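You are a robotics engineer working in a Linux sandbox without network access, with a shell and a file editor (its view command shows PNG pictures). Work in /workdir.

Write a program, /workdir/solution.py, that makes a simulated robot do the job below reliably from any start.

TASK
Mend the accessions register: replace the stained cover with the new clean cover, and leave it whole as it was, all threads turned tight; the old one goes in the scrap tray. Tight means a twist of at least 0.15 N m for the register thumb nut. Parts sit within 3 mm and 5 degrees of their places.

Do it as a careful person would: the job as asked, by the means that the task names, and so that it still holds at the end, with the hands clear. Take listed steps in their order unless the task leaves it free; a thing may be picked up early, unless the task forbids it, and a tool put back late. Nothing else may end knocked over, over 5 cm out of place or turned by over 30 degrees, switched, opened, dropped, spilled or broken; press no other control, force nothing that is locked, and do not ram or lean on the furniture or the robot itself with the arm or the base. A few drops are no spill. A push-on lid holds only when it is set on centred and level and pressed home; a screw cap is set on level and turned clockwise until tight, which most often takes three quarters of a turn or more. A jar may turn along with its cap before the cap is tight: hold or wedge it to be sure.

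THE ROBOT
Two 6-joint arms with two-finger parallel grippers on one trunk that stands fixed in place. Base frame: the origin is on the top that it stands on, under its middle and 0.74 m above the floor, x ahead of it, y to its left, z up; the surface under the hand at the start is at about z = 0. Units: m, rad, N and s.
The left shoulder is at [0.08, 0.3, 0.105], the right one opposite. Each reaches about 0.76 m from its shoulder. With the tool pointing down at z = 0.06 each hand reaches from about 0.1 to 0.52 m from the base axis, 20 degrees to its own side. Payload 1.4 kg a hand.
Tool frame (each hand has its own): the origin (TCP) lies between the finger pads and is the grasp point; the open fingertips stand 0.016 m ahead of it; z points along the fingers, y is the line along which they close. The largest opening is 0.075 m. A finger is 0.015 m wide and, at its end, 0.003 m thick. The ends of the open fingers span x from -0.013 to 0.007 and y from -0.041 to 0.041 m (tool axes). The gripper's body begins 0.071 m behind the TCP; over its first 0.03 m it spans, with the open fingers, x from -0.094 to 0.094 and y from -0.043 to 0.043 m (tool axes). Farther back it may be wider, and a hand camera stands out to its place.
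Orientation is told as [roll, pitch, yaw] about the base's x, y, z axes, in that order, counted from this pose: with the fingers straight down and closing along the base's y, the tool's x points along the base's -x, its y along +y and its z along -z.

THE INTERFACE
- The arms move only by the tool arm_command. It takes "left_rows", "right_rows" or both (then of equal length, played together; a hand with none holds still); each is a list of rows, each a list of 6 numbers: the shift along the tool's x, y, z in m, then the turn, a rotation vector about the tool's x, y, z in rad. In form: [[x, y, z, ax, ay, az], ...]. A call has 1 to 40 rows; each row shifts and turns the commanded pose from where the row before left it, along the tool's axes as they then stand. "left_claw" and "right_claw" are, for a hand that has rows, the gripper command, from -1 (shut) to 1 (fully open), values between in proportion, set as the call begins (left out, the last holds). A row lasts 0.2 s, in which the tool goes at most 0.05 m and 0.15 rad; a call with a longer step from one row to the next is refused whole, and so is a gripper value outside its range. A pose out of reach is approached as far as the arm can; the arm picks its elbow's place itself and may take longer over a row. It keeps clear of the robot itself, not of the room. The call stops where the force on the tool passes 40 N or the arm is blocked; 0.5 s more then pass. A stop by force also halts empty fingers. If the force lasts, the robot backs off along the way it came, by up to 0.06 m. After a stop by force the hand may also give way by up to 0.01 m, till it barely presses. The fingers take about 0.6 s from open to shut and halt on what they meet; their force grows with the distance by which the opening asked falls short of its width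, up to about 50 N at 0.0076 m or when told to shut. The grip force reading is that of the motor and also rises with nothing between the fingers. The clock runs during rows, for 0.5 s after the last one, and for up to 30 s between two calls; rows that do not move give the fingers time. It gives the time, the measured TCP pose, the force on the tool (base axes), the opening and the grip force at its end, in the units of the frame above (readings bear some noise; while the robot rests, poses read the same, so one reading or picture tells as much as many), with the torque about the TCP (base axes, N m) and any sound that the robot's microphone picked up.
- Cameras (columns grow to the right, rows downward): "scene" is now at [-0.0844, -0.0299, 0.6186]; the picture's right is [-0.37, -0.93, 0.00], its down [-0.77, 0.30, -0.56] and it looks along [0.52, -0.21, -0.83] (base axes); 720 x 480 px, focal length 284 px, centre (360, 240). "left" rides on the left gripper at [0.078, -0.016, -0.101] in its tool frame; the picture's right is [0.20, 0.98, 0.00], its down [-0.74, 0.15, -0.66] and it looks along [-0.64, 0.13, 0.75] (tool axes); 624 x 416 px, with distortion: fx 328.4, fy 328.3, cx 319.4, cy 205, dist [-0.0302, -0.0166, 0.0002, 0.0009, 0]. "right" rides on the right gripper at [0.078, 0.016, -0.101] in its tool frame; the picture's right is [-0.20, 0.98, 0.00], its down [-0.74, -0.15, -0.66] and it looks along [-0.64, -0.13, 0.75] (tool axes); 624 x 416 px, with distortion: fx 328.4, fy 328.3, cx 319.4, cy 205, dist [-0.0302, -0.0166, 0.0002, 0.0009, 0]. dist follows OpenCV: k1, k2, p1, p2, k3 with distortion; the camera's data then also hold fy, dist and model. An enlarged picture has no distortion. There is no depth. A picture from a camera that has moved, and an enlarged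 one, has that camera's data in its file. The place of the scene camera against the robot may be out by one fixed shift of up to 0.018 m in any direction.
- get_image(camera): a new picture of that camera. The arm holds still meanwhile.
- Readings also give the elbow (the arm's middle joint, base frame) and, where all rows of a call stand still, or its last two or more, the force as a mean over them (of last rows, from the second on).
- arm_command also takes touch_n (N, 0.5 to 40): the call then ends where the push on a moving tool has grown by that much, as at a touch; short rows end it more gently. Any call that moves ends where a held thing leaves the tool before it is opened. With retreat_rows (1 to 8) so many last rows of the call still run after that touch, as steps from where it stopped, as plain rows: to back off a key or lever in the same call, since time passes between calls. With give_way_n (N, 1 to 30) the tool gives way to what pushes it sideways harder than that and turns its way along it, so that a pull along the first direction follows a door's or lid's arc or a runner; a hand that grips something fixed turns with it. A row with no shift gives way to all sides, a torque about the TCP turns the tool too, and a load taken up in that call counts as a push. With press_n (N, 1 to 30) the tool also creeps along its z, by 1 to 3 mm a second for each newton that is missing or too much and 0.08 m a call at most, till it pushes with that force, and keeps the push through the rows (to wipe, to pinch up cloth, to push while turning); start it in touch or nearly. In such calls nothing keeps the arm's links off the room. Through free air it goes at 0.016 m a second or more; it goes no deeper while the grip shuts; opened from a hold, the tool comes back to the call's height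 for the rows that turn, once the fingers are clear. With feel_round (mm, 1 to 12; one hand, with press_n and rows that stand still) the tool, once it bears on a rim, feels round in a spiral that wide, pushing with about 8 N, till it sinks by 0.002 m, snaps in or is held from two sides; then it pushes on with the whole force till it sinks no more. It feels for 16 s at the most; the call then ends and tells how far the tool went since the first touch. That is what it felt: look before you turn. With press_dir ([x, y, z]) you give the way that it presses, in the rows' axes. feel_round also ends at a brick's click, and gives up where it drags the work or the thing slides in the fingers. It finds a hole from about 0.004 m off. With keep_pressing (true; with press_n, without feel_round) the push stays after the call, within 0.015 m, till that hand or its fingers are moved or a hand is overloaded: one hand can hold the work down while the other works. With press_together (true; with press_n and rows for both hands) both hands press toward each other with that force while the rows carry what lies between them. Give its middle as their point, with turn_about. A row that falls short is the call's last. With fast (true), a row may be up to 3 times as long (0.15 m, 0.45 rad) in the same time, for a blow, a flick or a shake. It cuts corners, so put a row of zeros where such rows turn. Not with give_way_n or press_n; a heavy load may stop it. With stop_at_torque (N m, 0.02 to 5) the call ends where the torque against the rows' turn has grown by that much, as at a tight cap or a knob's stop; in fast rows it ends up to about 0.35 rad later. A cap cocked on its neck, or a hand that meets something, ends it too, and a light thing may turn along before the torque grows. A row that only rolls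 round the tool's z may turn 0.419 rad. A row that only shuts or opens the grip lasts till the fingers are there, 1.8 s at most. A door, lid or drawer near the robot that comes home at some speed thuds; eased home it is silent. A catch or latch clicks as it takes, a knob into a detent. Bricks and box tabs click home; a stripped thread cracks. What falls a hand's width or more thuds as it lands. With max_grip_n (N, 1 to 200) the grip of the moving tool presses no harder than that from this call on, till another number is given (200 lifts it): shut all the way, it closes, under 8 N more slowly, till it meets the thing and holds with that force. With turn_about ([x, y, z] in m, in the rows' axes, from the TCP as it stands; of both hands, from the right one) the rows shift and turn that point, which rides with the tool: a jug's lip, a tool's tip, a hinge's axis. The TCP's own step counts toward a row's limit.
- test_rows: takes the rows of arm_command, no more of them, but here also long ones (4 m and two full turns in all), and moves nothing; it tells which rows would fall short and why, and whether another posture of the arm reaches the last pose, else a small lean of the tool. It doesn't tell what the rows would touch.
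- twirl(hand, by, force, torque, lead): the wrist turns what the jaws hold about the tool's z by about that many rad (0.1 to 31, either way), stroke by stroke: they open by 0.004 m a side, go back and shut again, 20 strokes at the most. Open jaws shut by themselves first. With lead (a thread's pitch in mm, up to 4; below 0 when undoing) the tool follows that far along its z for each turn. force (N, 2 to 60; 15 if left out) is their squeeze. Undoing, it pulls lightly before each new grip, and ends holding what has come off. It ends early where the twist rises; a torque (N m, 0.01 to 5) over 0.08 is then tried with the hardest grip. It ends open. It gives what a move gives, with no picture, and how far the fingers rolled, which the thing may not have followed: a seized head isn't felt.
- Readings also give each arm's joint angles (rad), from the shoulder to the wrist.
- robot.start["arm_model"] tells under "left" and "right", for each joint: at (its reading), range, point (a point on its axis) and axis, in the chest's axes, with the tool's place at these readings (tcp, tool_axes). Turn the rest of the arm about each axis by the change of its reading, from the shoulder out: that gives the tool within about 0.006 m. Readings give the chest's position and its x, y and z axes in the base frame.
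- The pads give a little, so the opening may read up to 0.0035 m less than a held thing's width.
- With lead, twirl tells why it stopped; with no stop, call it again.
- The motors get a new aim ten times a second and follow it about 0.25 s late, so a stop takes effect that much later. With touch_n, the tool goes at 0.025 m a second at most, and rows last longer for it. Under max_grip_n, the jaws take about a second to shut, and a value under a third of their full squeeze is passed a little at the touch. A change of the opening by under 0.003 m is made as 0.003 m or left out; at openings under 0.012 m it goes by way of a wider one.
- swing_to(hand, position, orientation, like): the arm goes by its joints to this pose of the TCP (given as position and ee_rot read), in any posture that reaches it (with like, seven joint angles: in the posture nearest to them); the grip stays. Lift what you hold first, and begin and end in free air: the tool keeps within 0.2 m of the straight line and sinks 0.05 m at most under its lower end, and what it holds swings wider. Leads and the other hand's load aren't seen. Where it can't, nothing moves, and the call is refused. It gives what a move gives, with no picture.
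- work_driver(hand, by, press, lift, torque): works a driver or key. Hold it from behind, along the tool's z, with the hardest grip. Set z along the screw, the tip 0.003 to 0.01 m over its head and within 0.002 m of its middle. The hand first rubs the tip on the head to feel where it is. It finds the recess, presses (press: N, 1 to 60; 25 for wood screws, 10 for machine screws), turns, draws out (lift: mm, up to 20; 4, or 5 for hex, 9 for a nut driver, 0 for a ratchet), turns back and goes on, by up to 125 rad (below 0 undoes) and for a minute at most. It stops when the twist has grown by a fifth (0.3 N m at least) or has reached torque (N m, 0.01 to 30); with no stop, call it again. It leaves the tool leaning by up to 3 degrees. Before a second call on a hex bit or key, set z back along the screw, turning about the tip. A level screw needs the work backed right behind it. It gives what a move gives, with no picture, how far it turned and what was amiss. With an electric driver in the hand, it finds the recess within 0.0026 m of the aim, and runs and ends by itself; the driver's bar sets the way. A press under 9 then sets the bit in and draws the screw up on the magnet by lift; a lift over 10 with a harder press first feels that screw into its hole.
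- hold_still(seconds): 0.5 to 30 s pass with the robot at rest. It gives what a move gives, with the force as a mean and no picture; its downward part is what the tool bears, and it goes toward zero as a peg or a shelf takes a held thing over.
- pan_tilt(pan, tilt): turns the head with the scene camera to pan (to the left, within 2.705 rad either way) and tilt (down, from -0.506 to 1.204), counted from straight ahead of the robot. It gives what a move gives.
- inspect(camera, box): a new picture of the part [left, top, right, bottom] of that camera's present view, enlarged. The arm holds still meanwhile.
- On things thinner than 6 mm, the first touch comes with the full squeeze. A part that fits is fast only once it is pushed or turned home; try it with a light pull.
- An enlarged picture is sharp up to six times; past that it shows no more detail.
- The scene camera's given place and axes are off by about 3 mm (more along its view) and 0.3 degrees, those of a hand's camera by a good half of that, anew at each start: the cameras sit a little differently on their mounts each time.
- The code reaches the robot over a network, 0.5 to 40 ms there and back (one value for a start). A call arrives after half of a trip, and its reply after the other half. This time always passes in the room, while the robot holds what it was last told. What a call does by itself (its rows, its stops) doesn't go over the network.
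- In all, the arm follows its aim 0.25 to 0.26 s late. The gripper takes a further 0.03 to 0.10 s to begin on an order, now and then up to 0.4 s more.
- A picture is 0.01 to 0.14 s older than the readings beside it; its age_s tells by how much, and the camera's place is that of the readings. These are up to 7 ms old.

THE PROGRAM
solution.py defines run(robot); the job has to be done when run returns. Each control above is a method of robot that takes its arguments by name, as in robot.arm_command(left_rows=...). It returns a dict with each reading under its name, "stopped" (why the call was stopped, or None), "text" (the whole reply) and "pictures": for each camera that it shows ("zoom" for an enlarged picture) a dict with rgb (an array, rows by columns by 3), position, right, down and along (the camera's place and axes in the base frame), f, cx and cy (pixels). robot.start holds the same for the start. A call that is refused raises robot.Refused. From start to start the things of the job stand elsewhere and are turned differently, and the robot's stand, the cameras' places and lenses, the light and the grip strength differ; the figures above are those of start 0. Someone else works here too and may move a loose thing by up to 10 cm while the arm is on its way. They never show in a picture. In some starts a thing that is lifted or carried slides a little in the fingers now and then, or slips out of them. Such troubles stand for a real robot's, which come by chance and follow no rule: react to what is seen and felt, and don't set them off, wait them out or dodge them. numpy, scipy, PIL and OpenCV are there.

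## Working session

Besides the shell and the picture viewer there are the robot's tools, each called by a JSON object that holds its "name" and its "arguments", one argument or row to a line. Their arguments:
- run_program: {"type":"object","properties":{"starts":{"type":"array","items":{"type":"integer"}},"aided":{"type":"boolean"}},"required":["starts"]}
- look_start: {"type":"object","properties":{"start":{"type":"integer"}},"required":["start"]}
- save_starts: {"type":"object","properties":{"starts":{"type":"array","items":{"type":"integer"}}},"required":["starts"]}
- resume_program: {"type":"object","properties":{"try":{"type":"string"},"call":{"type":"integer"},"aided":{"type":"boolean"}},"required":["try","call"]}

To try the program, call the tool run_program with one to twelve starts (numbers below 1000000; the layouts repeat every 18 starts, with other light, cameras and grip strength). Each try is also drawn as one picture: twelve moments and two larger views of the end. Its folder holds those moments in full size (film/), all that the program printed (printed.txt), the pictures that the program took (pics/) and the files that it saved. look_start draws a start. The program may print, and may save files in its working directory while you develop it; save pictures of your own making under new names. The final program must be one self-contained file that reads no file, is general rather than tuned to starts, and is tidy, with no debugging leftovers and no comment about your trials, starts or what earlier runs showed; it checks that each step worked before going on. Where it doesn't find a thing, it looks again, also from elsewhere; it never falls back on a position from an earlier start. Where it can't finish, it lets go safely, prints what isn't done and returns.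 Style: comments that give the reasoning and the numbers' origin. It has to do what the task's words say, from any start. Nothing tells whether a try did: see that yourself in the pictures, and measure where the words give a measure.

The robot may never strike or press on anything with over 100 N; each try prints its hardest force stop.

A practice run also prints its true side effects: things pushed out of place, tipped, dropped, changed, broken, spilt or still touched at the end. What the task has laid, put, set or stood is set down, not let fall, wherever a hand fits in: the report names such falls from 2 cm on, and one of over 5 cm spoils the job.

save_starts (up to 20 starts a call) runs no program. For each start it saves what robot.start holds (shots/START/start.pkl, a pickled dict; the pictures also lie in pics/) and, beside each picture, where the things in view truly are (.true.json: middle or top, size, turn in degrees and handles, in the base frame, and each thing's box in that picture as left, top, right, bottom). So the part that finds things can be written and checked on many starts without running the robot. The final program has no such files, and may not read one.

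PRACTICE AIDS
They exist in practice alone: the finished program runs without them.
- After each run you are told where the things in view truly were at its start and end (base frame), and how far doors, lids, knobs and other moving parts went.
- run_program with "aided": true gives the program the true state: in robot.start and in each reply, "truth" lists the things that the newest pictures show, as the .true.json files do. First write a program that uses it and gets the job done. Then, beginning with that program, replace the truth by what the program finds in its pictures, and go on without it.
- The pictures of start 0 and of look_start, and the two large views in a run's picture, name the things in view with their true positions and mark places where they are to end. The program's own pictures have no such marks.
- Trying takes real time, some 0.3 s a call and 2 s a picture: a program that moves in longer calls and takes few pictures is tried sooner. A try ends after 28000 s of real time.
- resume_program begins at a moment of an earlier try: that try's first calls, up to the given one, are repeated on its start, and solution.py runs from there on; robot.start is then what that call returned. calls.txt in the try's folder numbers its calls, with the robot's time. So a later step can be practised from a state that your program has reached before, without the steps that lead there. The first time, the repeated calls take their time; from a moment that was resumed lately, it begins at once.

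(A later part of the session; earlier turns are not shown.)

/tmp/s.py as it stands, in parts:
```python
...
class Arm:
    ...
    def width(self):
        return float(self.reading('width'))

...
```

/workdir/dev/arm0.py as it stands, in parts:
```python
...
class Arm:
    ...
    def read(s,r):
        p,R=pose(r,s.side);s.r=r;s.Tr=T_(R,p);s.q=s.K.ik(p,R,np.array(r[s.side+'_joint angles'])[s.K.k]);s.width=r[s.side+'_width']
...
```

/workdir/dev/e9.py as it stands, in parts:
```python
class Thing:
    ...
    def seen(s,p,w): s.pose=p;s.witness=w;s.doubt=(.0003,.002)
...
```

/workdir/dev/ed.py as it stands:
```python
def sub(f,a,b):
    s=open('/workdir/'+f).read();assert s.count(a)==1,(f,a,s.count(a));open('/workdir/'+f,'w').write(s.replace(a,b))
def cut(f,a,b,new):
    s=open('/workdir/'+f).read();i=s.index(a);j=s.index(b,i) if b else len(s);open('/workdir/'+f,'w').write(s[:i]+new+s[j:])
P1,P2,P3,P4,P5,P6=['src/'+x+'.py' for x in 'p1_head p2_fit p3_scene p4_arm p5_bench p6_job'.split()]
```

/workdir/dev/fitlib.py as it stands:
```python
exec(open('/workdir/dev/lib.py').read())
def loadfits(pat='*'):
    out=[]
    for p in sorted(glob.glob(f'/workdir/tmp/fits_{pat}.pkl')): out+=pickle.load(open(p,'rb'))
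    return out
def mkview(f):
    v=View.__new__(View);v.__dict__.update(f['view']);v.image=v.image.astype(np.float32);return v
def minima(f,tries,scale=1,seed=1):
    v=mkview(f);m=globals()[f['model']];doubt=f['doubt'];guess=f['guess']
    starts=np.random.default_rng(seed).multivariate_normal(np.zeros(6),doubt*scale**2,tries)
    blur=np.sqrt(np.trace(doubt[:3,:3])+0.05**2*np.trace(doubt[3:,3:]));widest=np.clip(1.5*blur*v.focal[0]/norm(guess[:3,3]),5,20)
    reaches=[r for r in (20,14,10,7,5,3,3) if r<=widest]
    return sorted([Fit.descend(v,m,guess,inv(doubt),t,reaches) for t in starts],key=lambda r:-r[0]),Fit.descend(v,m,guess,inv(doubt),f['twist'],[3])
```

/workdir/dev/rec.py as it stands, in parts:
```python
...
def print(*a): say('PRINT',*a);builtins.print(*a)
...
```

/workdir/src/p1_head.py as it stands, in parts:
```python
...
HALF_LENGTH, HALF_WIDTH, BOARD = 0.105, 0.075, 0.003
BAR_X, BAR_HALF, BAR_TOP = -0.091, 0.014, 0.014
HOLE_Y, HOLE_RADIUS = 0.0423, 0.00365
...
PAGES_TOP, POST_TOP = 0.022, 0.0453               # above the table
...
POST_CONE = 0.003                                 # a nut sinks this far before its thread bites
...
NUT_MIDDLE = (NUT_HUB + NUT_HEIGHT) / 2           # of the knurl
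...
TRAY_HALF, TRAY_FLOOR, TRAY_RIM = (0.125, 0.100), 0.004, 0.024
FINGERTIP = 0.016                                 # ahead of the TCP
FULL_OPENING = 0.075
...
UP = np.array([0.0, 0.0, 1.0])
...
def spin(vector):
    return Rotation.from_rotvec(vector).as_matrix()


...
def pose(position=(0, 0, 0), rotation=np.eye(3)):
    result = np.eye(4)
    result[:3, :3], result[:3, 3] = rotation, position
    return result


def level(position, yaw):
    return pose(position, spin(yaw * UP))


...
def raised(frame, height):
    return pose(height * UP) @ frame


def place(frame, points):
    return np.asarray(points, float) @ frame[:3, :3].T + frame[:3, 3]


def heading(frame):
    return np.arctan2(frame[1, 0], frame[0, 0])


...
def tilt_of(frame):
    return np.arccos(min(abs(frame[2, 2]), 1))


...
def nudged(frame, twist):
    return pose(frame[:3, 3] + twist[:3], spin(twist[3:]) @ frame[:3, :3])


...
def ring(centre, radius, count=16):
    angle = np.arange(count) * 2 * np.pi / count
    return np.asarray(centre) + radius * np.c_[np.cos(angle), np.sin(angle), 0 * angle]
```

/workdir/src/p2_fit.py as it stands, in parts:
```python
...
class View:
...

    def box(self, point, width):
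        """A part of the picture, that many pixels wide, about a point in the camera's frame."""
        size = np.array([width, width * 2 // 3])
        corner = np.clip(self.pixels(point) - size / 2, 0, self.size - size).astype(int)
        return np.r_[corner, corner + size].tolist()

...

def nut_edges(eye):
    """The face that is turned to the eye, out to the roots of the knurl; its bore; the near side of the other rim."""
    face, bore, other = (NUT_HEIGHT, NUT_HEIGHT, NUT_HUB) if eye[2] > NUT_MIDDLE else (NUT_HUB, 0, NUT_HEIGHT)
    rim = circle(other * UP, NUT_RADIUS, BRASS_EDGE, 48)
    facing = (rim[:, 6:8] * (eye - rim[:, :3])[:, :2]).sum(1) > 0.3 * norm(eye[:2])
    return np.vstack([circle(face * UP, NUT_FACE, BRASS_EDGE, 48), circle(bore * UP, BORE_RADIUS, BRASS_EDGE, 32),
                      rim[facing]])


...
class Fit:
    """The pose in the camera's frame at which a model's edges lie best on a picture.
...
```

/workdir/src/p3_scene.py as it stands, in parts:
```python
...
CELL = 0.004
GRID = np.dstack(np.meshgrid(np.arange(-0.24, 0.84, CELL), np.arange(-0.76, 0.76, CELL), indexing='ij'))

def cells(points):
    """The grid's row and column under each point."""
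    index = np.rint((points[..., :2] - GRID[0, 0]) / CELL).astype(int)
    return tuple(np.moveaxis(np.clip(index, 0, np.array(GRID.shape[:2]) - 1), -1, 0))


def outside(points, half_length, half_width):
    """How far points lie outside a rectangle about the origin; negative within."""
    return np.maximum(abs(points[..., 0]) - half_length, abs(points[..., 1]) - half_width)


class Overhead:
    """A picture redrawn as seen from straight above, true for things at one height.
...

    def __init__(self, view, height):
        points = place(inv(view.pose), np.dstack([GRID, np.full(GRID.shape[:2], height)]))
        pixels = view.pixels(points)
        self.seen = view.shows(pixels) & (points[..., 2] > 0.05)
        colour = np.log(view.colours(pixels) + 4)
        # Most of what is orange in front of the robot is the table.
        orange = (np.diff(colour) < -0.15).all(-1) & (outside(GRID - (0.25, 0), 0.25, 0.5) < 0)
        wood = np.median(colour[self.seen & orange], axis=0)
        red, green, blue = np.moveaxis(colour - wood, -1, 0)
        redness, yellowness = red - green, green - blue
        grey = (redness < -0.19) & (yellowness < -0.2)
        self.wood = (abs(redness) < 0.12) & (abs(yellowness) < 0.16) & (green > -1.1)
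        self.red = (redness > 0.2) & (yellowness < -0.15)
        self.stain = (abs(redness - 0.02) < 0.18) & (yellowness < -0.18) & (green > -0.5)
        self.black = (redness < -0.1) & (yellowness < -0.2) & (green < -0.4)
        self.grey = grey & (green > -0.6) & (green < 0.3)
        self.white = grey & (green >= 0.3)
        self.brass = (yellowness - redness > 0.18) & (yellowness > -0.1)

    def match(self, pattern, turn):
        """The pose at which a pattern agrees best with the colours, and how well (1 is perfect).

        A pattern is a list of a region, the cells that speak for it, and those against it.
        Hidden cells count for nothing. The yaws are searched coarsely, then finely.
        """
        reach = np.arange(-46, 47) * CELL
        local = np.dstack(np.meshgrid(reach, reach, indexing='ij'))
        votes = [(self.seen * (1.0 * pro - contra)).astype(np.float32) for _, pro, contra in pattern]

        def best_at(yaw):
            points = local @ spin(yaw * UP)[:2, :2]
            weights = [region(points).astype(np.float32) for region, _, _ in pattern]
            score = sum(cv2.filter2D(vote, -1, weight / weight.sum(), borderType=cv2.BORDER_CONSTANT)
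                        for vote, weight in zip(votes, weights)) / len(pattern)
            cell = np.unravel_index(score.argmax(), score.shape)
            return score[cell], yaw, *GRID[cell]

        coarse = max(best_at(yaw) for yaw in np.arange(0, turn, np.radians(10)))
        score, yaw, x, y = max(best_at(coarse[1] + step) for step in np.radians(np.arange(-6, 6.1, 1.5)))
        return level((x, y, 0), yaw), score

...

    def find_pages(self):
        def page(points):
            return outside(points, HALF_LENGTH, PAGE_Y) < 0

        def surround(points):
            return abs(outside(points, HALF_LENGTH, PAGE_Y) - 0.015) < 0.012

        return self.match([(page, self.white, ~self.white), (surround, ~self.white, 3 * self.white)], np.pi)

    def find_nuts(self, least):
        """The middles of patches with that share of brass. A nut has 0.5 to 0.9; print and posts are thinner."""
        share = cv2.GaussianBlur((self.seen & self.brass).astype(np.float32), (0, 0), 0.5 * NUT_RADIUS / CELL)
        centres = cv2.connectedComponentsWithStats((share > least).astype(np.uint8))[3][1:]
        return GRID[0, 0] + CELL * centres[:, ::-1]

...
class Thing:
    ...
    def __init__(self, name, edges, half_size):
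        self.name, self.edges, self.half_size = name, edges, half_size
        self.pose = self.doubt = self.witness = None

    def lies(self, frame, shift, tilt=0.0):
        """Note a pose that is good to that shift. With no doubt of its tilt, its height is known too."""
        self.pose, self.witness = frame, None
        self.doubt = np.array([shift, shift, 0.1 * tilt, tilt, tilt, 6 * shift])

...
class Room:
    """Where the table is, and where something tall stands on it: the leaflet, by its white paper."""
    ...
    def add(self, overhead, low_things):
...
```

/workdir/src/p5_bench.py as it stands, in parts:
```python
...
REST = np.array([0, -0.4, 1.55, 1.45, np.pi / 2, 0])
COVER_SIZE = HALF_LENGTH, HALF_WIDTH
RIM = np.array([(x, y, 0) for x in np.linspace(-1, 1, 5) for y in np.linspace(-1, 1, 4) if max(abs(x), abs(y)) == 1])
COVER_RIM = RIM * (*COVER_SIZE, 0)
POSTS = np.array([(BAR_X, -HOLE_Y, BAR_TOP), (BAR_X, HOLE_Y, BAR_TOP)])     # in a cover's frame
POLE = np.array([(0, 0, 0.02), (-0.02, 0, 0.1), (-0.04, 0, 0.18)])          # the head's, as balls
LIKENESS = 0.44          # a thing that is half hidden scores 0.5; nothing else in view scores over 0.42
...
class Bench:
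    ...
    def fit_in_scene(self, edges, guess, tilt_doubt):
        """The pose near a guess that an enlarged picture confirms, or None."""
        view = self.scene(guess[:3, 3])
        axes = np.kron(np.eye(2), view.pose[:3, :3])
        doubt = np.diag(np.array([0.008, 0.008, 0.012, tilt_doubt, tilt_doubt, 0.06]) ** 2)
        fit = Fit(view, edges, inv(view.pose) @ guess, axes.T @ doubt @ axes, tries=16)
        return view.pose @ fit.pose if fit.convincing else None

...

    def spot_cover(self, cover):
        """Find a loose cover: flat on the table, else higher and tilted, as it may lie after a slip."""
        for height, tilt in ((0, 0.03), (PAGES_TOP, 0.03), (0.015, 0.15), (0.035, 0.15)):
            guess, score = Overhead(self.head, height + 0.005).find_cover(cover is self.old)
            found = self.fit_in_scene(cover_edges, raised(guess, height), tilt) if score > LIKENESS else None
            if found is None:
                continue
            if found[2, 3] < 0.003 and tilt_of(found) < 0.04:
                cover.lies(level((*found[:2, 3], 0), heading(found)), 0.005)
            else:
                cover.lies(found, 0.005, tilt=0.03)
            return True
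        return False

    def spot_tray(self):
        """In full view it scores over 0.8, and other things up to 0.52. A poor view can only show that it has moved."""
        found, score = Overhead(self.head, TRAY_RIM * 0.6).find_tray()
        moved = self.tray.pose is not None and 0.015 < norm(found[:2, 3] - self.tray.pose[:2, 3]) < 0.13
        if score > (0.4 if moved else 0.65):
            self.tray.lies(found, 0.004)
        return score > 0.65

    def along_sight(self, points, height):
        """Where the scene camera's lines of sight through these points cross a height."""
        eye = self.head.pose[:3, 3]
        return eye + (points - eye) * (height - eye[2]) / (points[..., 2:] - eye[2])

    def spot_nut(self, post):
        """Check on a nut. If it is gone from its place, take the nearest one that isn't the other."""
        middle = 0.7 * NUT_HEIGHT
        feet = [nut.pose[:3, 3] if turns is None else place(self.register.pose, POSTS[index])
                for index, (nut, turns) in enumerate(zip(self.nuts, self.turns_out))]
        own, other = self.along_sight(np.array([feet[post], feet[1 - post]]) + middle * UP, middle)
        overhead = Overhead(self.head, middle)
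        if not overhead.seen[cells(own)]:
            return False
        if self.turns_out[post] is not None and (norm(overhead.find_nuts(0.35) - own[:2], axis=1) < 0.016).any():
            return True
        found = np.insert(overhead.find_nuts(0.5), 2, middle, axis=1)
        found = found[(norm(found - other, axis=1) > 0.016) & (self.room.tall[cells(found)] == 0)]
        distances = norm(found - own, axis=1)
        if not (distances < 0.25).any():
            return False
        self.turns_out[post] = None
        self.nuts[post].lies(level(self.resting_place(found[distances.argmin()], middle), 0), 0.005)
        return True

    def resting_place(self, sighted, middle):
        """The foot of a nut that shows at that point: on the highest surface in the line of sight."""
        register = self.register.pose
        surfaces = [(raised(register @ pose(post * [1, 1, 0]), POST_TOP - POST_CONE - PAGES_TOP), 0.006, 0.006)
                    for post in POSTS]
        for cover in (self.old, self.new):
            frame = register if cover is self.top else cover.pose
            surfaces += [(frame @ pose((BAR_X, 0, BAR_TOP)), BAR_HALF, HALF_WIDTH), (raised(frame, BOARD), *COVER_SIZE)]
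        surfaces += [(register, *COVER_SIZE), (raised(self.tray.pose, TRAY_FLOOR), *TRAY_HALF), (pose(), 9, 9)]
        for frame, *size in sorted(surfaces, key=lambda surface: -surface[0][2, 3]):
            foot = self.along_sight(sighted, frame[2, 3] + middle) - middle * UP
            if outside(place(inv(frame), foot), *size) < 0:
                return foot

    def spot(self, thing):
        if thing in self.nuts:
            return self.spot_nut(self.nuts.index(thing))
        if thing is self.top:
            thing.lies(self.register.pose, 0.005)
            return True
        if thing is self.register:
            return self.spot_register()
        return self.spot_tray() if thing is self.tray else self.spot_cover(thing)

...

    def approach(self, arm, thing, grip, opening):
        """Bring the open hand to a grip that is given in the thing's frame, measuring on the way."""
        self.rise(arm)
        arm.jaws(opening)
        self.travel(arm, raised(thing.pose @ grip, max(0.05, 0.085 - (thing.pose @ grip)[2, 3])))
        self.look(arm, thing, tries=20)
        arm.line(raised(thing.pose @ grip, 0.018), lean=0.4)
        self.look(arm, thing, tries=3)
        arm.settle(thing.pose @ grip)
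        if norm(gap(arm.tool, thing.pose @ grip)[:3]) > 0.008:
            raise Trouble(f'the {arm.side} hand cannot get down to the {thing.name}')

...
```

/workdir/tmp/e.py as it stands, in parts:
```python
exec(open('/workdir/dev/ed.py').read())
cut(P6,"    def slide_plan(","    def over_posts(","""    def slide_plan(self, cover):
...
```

```bash
cd /workdir && python - <<'E'
exec(open('/workdir/dev/ed.py').read())
sub(P3,'''    def __init__(self, view, height):
        points = place(inv(view.pose), np.dstack([GRID, np.full(GRID.shape[:2], height)]))
''','''    def __init__(self, view, height):
        self.view, self.height = view, height
        points = place(inv(view.pose), np.dstack([GRID, np.full(GRID.shape[:2], height)]))
''')
sub(P2,'''    def box(self, point, width):''','''    def along_sight(self, points, height):
        """Where the lines of sight through these points of the base frame cross a height."""
        eye = self.pose[:3, 3]
        return eye + (points - eye) * (height - eye[2]) / (points[..., 2:] - eye[2])

    def box(self, point, width):''')
cut(P5,'    def along_sight(','    def spot_nut(','')
sub(P5,'own, other = self.along_sight(','own, other = self.head.along_sight(')
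sub(P5,'foot = self.along_sight(','foot = self.head.along_sight(')
cut(P3,'    def match(self, pattern, turn):','    def find_pages(','''    def votes(self, pattern):
        """A pattern is a list of a region, the cells that speak for it, and those against it. Hidden ones abstain."""
        return [(region, (self.seen * (1.0 * pro - contra)).astype(np.float32)) for region, pro, contra in pattern]

    def match(self, pattern, turn):
        """The level pose at which a pattern agrees best with the colours, and how well (1 is perfect)."""
        votes = self.votes(pattern)

        def best_at(yaw):
            points = PATCH @ spin(yaw * UP)[:2, :2]
            score = 0
            for region, vote in votes:
                weight = region(points).astype(np.float32)
                score += cv2.filter2D(vote, -1, weight / weight.sum() / len(votes), borderType=cv2.BORDER_CONSTANT)
            cell = np.unravel_index(score.argmax(), score.shape)
            return score[cell], yaw, *GRID[cell]

        coarse = max(best_at(yaw) for yaw in np.arange(0, turn, np.radians(10)))
        score, yaw, x, y = max(best_at(coarse[1] + step) for step in np.radians(np.arange(-6, 6.1, 1.5)))
        return level((x, y, 0), yaw), score

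    def match_tilted(self, pattern, guess):
        """The same near a guess, at any tilt and height: of random poses, the best tenth breeds the next lot."""
        samples = [(np.insert(PATCH[region(PATCH)][::3], 2, 0, axis=1), vote) for region, vote in self.votes(pattern)]
        random, middle, spread = np.random.default_rng(0), np.zeros(6), np.diag(np.repeat([0.015, 0.2], 3) ** 2)
        for _ in range(15):
            twists = random.multivariate_normal(middle, spread, 600)
            axes = (spin(twists[:, 3:]) @ guess[:3, :3]).swapaxes(1, 2)
            origins = (raised(guess, self.height)[:3, 3] + twists[:, :3])[:, None]
            scores = np.mean([vote[cells(self.view.along_sight(points @ axes + origins, self.height))].mean(1)
                              for points, vote in samples], axis=0)
            best = twists[np.argsort(scores)[-60:]]
            middle, spread = best.mean(0), 0.5 * (spread + np.cov(best.T))
        return nudged(raised(guess, self.height), middle), scores.max()

    def cover_pattern(self, stained, paper):
        """White round a cover counts against it with the weight given for paper: the leaflet shows covers too."""
        def bar(points):
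            return outside(points - (BAR_X, 0), BAR_HALF, HALF_WIDTH) < 0

        def red_part(points):
            return outside(points - (-0.066, 0), 0.009, HALF_WIDTH) < 0

        def telling_part(points):          # where the old cover has its stain
            return outside(points - (0.04, -0.015), 0.055, 0.05) < 0

        def board(points):
            return outside(points - (BAR_HALF, 0), HALF_LENGTH - BAR_HALF, HALF_WIDTH) < 0

        def surround(points):
            return abs(outside(points, HALF_LENGTH, HALF_WIDTH) - 0.015) < 0.008

        own, other = (self.stain, self.red) if stained else (self.red, self.stain)
        return [(bar, self.black, ~self.black & ~self.brass), (red_part, self.red, ~self.red),
                (telling_part, own, ~own + 2 * other), (board, own | other, ~own & ~other),
                (surround, self.wood | self.grey | self.white, paper * self.white + self.red)]

    def find_cover(self, stained):
        return self.match(self.cover_pattern(stained, 4), 2 * np.pi)

    def find_fallen_cover(self, stained, leaflet):
        """It may lie tilted, and partly on the white pages; by then the leaflet's place is known."""
        self.seen &= leaflet == 0
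        pattern = self.cover_pattern(stained, 0)
        return self.match_tilted(pattern, self.match(pattern, 2 * np.pi)[0])

''')
sub(P3,'''

def cells(points):''','''PATCH = np.dstack(np.meshgrid(*[np.arange(-46, 47) * CELL] * 2, indexing='ij'))      # room for the tray at any yaw


def cells(points):''')
E
sed -n 1,8p src/p3_scene.py
cat > dev/cov.py <<'E'
exec(open('/workdir/dev/fitlib.py').read())
S=pickle.load(open('/workdir/tmp/scenes.pkl','rb'));rooms={};ims=[]
for s in S:
    v=mkview(s)
    if s['run'] not in rooms: rooms[s['run']]=Room();rooms[s['run']].add(Overhead(v,0),[])
    if not any(k in s['run'] for k in sys.argv[1:]): continue
    out=f"{s['run']} {s['n']}"
    for st in (0,1):
        g,sc=Overhead(v,.005).find_cover(st);t=time.time();g2,sc2=Overhead(v,.03).find_fallen_cover(st,rooms[s['run']].tall)
        out+=f' | {sc:.2f} {g[:2,3]} {sc2:.2f} {g2[:3,3]} {np.degrees(heading(g2)):.0f} t{np.degrees(tilt_of(g2)):.0f}'
    print(out,round(time.time()-t,1),flush=True)
E
python dev/cov.py 036_start124 | head -8;  python dev/cov.py 035_start109 032_start24 032_start35 032_start45
```

```text
# ------------------------------------------------------------------ finding things from above

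CELL = 0.004
GRID = np.dstack(np.meshgrid(np.arange(-0.24, 0.84, CELL), np.arange(-0.76, 0.76, CELL), indexing='ij'))
PATCH = np.dstack(np.meshgrid(*[np.arange(-46, 47) * CELL] * 2, indexing='ij'))      # room for the tray at any yaw


def cells(points):
036_start124 4 | 0.76 [0.304 0.308] 0.86 [ 0.316  0.32  -0.021] -42 t2 | 0.76 [0.384 0.044] 0.82 [0.37  0.039 0.023] -114 t3 1.5
036_start124 148 | 0.76 [0.3   0.304] 0.85 [ 0.314  0.318 -0.018] -42 t2 | 0.83 [0.384 0.048] 0.87 [0.368 0.04  0.026] -113 t3 1.5
036_start124 191 | 0.76 [0.3   0.304] 0.85 [ 0.313  0.317 -0.016] -42 t3 | 0.86 [ 0.348 -0.304] 0.91 [ 0.351 -0.301  0.006] 88 t6 1.5
036_start124 215 | 0.44 [0.408 0.156] 0.76 [ 0.389  0.16  -0.002] -74 t26 | 0.86 [ 0.348 -0.304] 0.91 [ 0.351 -0.301  0.005] 88 t6 1.4
036_start124 222 | 0.43 [0.412 0.156] 0.76 [0.387 0.158 0.004] -76 t26 | 0.74 [ 0.352 -0.304] 0.87 [ 0.333 -0.291  0.013] 82 t21 1.5
036_start124 228 | 0.41 [0.412 0.156] 0.77 [ 0.403  0.165 -0.018] -74 t24 | 0.89 [ 0.348 -0.304] 0.93 [ 0.34  -0.296  0.014] 88 t3 1.4
036_start124 235 | 0.42 [0.408 0.152] 0.78 [ 0.394  0.161 -0.006] -76 t24 | 0.86 [ 0.352 -0.304] 0.91 [ 0.352 -0.301  0.005] 88 t6 1.5
036_start124 242 | 0.43 [0.408 0.152] 0.75 [ 0.39   0.159 -0.   ] -76 t26 | 0.75 [ 0.352 -0.304] 0.87 [ 0.328 -0.287  0.02 ] 82 t21 1.4
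032_start24 4 | 0.73 [0.312 0.448] 0.89 [ 0.293  0.43  -0.003] -44 t24 | 0.79 [0.38  0.108] 0.84 [0.368 0.099 0.017] -132 t5 1.5
032_start24 43 | 0.76 [0.312 0.448] 0.88 [ 0.293  0.43  -0.003] -44 t25 | 0.75 [0.412 0.08 ] 0.83 [0.405 0.076 0.006] -156 t7 1.5
032_start24 126 | 0.70 [0.312 0.444] 0.89 [ 0.295  0.432 -0.005] -44 t24 | 0.78 [0.416 0.08 ] 0.84 [0.411 0.075 0.003] -157 t6 2.0
032_start35 4 | 0.53 [0.532 0.448] 0.58 [ 0.545  0.458 -0.006] -114 t2 | 0.71 [0.388 0.204] 0.78 [0.378 0.203 0.004] 169 t10 1.5
032_start35 20 | 0.51 [0.532 0.448] 0.56 [0.532 0.452 0.008] -115 t3 | 0.71 [0.388 0.204] 0.77 [0.374 0.202 0.01 ] 170 t8 1.5
032_start35 164 | 0.54 [0.532 0.452] 0.59 [0.53  0.45  0.011] -114 t5 | 0.77 [0.392 0.2  ] 0.84 [0.38  0.202 0.013] 170 t4 1.5
032_start35 186 | 0.54 [0.536 0.452] 0.60 [0.534 0.452 0.007] -114 t4 | 0.70 [0.284 0.04 ] 0.87 [0.274 0.037 0.008] -163 t6 1.5
032_start35 193 | 0.64 [0.54  0.464] 0.73 [ 0.546  0.467 -0.003] -112 t3 | 0.70 [0.284 0.036] 0.85 [0.269 0.038 0.014] -163 t5 1.6
032_start35 197 | 0.12 [0.52  0.444] 0.18 [ 0.71  -0.     0.038] 74 t12 | 0.71 [0.284 0.04 ] 0.87 [ 0.277  0.037 -0.001] -164 t9 1.6
032_start35 201 | 0.53 [0.532 0.448] 0.57 [ 0.545  0.456 -0.006] -115 t2 | 0.72 [0.284 0.036] 0.87 [0.274 0.037 0.008] -163 t6 1.6
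032_start35 208 | 0.68 [0.54  0.464] 0.75 [ 0.549  0.468 -0.005] -111 t4 | 0.72 [0.284 0.036] 0.84 [0.275 0.036 0.001] -163 t8 1.6
032_start35 212 | 0.12 [-0.072 -0.436] 0.19 [0.703 0.002 0.039] 73 t11 | 0.71 [0.284 0.04 ] 0.85 [ 0.279  0.036 -0.005] -161 t10 1.6
032_start35 216 | 0.54 [0.536 0.452] 0.60 [0.525 0.444 0.015] -113 t5 | 0.72 [0.284 0.04 ] 0.86 [0.268 0.037 0.015] -162 t7 1.6
032_start35 240 | 0.52 [0.536 0.452] 0.59 [0.53  0.451 0.011] -114 t4 | 0.73 [ 0.184 -0.084] 0.81 [ 0.183 -0.084  0.005] -135 t5 1.5
032_start35 351 | 0.70 [0.392 0.204] 0.76 [0.374 0.198 0.022] 172 t3 | 0.75 [ 0.184 -0.084] 0.81 [ 0.185 -0.083 -0.003] -136 t3 1.6
032_start35 357 | 0.71 [0.392 0.204] 0.78 [0.367 0.198 0.025] 171 t5 | 0.81 [ 0.18 -0.08] 0.88 [ 0.181 -0.084  0.004] -135 t7 1.5
032_start35 361 | 0.69 [0.392 0.2  ] 0.77 [0.373 0.198 0.019] 171 t5 | 0.81 [ 0.184 -0.084] 0.90 [ 0.185 -0.086 -0.005] -135 t6 1.6
032_start35 540 | 0.66 [0.396 0.204] 0.75 [0.375 0.201 0.016] 169 t5 | 0.72 [ 0.184 -0.084] 0.81 [ 0.185 -0.084 -0.001] -135 t5 1.5
032_start45 4 | 0.79 [0.248 0.38 ] 0.85 [0.251 0.382 0.003] 71 t2 | 0.80 [0.356 0.116] 0.83 [0.349 0.111 0.017] -92 t2 1.6
032_start45 140 | 0.79 [0.248 0.38 ] 0.84 [0.251 0.381 0.004] 70 t1 | 0.87 [0.36  0.112] 0.91 [0.35  0.108 0.015] -95 t3 1.5
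032_start45 165 | 0.79 [0.248 0.38 ] 0.86 [0.253 0.383 0.   ] 71 t1 | 0.93 [ 0.344 -0.252] 0.96 [ 0.344 -0.252  0.007] -92 t3 1.6
032_start45 197 | 0.78 [0.272 0.432] 0.87 [0.276 0.43  0.004] 70 t2 | 0.93 [ 0.344 -0.252] 0.95 [ 0.342 -0.251  0.01 ] -92 t3 1.6
032_start45 491 | 0.72 [0.356 0.108] 0.78 [0.335 0.099 0.037] -95 t2 | 0.93 [ 0.344 -0.252] 0.96 [ 0.344 -0.252  0.007] -92 t3 1.7
035_start109 4 | 0.76 [0.252 0.304] 0.83 [ 0.272  0.318 -0.026] 146 t3 | 0.78 [0.38  0.028] 0.80 [0.378 0.024 0.012] -98 t2 1.7
035_start109 148 | 0.76 [0.252 0.304] 0.82 [ 0.272  0.316 -0.023] 146 t6 | 0.85 [0.384 0.028] 0.89 [0.38  0.026 0.012] -100 t1 1.6
035_start109 187 | 0.76 [0.252 0.304] 0.83 [ 0.269  0.315 -0.021] 145 t4 | 0.73 [ 0.38  -0.048] 0.91 [ 0.372 -0.049  0.017] -98 t5 1.6
035_start109 193 | 0.76 [0.252 0.304] 0.82 [ 0.272  0.318 -0.026] 146 t3 | 0.74 [ 0.38  -0.048] 0.91 [ 0.373 -0.047  0.016] -97 t4 1.6
035_start109 220 | 0.76 [0.252 0.304] 0.82 [ 0.271  0.318 -0.025] 146 t2 | 0.92 [ 0.328 -0.28 ] 0.94 [ 0.335 -0.283 -0.004] -90 t2 1.5
035_start109 585 | 0.71 [0.38  0.032] 0.77 [0.371 0.028 0.021] -98 t2 | 0.91 [ 0.328 -0.28 ] 0.94 [ 0.341 -0.287 -0.012] -91 t2 1.6Traceback (most recent call last):
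  File "/workdir/dev/cov.py", line 11, in <module>
    print(out,round(time.time()-t,1),flush=True)
    ~~~~~^^^^^^^^^^^^^^^^^^^^^^^^^^^^^^^^^^^^^^^
BrokenPipeError: [Errno 32] Broken pipe
Exception ignored on flushing sys.stdout:
BrokenPipeError: [Errno 32] Broken pipe
```

```bash
cd /workdir && python - <<'E'
exec(open('/workdir/dev/ed.py').read())
# ---- scene: fallen covers
sub(P3,'''        return self.match_tilted(pattern, self.match(pattern, 2 * np.pi)[0])
''','''        found, score = self.match_tilted(pattern, self.match(pattern, 2 * np.pi)[0])
        # Colours tell its distance poorly, but its lowest corner must be on the table or little above.
        above = found[2, 3] - place(found, COVER_RIM)[:, 2].min() + 0.005
        return pose(self.view.along_sight(found[:3, 3], above), found[:3, :3]), score
''')
sub(P3,'''The middles of patches with that share of brass. A nut has 0.5 to 0.9; print and posts are thinner."""''','''The middles of patches of brass. A nut fills over 0.55 of its patch, a post or print at most 0.25."""''')
sub(P3,'def find_nuts(self, least):','def find_nuts(self):')
sub(P3,'(share > least)','(share > 0.3)')
cut(P5,'COVER_SIZE = HALF','POLE =','')
sub(P1,'''FINGERTIP = 0.016 ''','''COVER_SIZE = HALF_LENGTH, HALF_WIDTH
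RIM = np.array([(x, y, 0) for x in np.linspace(-1, 1, 5) for y in np.linspace(-1, 1, 4) if max(abs(x), abs(y)) == 1])
COVER_RIM = RIM * (*COVER_SIZE, 0)
POSTS = np.array([(BAR_X, -HOLE_Y, BAR_TOP), (BAR_X, HOLE_Y, BAR_TOP)])
FINGERTIP = 0.016 ''')
cut(P5,'    def spot_cover(self','    def spot_tray(','''    def cover_guesses(self, stained):
        """Poses with their score and the doubt of their tilt: flat on the table or the pages, or as after a slip."""
        for height in (0, PAGES_TOP):
            guess, score = Overhead(self.head, height + 0.005).find_cover(stained)
            yield raised(guess, height), score, 0.03
        if self.room.table.any():
            yield *Overhead(self.head, PAGES_TOP).find_fallen_cover(stained, self.room.tall), 0.15

    def spot_cover(self, cover):
        for guess, score, tilt_doubt in self.cover_guesses(cover is self.old):
            found = self.fit_in_scene(cover_edges, guess, tilt_doubt) if score > LIKENESS else None
            if found is None:
                continue
            if found[2, 3] < 0.003 and tilt_of(found) < 0.04:
                cover.lies(level((*found[:2, 3], 0), heading(found)), 0.005)
            else:
                cover.lies(found, 0.005, tilt=0.03)
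            return True
        return False

''')
cut(P5,'    def spot_nut(','    def spot(self','''    def spot_nut(self, post):
        """Check on a nut. If it is gone from its place, take the nearest one that isn't the other."""
        nut, middle = self.nuts[post], NUT_MIDDLE * UP
        feet = [either.pose[:3, 3] if turns is None else place(self.register.pose, on_post)
                for either, turns, on_post in zip(self.nuts, self.turns_out, POSTS)]
        own, other = self.head.along_sight(np.array([feet[post], feet[1 - post]]) + middle, NUT_MIDDLE)
        overhead = Overhead(self.head, NUT_MIDDLE)
        if not overhead.seen[cells(own)]:
            return False
        found = np.insert(overhead.find_nuts(), 2, NUT_MIDDLE, axis=1)
        # The scene camera's place is out by up to 0.016 m.
        found = found[(norm(found - other, axis=1) > 0.016) & (self.room.tall[cells(found)] == 0)]
        distances = norm(found - own, axis=1)
        if not (distances < 0.3).any():
            return False
        if distances.min() > 0.016 or self.turns_out[post] is None and not nut.witness:
            self.turns_out[post] = None
            nut.lies(level(self.resting_place(found[distances.argmin()]), 0), 0.005)
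        return True

    def surfaces(self):
        """The tops of the things and of the table, highest first, each as a frame with half its length and width."""
        register = self.register.pose
        tops = [(raised(register @ pose(post * [1, 1, 0]), POST_TOP - POST_CONE - PAGES_TOP), 0.006, 0.006)
                for post in POSTS]
        for cover in (self.old, self.new):
            frame = register if cover is self.top else cover.pose
            tops += [(frame @ pose((BAR_X, 0, BAR_TOP)), BAR_HALF, HALF_WIDTH), (raised(frame, BOARD), *COVER_SIZE)]
        tops += [(register, *COVER_SIZE), (raised(self.tray.pose, TRAY_FLOOR), *TRAY_HALF), (pose(), 9, 9)]
        return sorted(tops, key=lambda top: -top[0][2, 3])

    def resting_place(self, sighted):
        """The foot of a nut whose middle shows at that point: on the highest surface in the line of sight."""
        for frame, *size in self.surfaces():
            foot = self.head.along_sight(sighted, frame[2, 3] + NUT_MIDDLE) - NUT_MIDDLE * UP
            if outside(place(inv(frame), foot), *size) < 0:
                return foot

''')
E
grep -n "check_load\|def carry" src/*.py
```

```text
src/p5_bench.py:302:    def check_load(self, arm):
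src/p5_bench.py:317:    def carrying_height(self, load, poses):
src/p5_bench.py:333:    def carry(self, arm, goal):
src/p5_bench.py:352:        self.check_load(arm)
src/p5_bench.py:360:        self.check_load(arm)
src/p6_job.py:213:                self.check_load(arm)
src/p6_job.py:446:        self.check_load(arm)
src/p6_job.py:563:            self.check_load(arm)
src/p6_job.py:584:            self.check_load(arm)
```

```bash
cd /workdir && cat > dev/att.py <<'E'
exec(open('/workdir/dev/fitlib.py').read())
F=[]
for p in sorted(glob.glob('/workdir/tmp/fits_036*.pkl')):
    G=[f for f in pickle.load(open(p,'rb')) if f['model']=='nut_edges' and 'approach' in f['by'] and f['tries']==20]
    F+=G[1:3] if '110' in p else G[:2] if '122' in p else G[:1] if p[-5] in '03' else []
rng=np.random.default_rng(1);tries=int(sys.argv[1]);rot=float(sys.argv[2]);ims=[]
for f in F:
    v=mkview(f);cam=v.pose;res=[]
    for k in range(5):
        mid=place(cam@f['pose'],NUT_MIDDLE*UP)+rng.normal(0,1,3)*[.006,.006,.003];t=time.time()
        A=[np.eye(3),spin((np.pi,0,0))]+[spin(a) for a in ring(0*UP,np.pi/2,6)]+[spin(a) for a in ring(0*UP,.6,4)]+[spin(a) for a in ring(0*UP,np.pi-.6,4)]
        for sh in (.008,.003,.002):
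            fits=[Fit(v,nut_edges,inv(cam)@pose(mid,a)@pose(-NUT_MIDDLE*UP),np.diag(np.repeat([sh,rot],3)**2),tries) for a in A]
            b=max(fits,key=lambda x:x.merit);mid=place(cam@b.pose,NUT_MIDDLE*UP)
        res.append('%3.0f° %.0f/%d'%(np.degrees(np.arccos((cam@b.pose)[2,2])),b.merit,b.matched))
    print(f['run'],f['n'],res,round(time.time()-t,1),flush=True)
E
python dev/att.py 8 0.25
```

```text
036_start110 338 ['177° 81/94', '177° 70/91', '176° 80/92', '176° 79/91', '176° 79/91'] 3.7
036_start110 364 ['176° 78/93', '177° 81/93', '178° 70/85', ' 90° 45/56', '177° 81/93'] 3.7
036_start113 248 ['  4° 80/95', '  3° 80/95', '  3° 80/95', '  4° 80/97', '  3° 80/95'] 3.6
036_start120 220 ['  1° 80/96', '  1° 81/96', '  2° 81/96', '  1° 80/96', '  1° 80/96'] 3.6
036_start122 83 [' 28° 69/91', ' 99° 51/54', ' 81° 47/60', ' 99° 42/49', ' 99° 53/57'] 3.4
036_start122 92 [' 28° 74/87', ' 29° 68/75', ' 28° 68/88', ' 28° 74/88', ' 28° 79/91'] 3.5
036_start123 256 ['  3° 80/91', '  3° 65/92', '  3° 80/91', '  3° 80/91', '  3° 80/91'] 3.5
```

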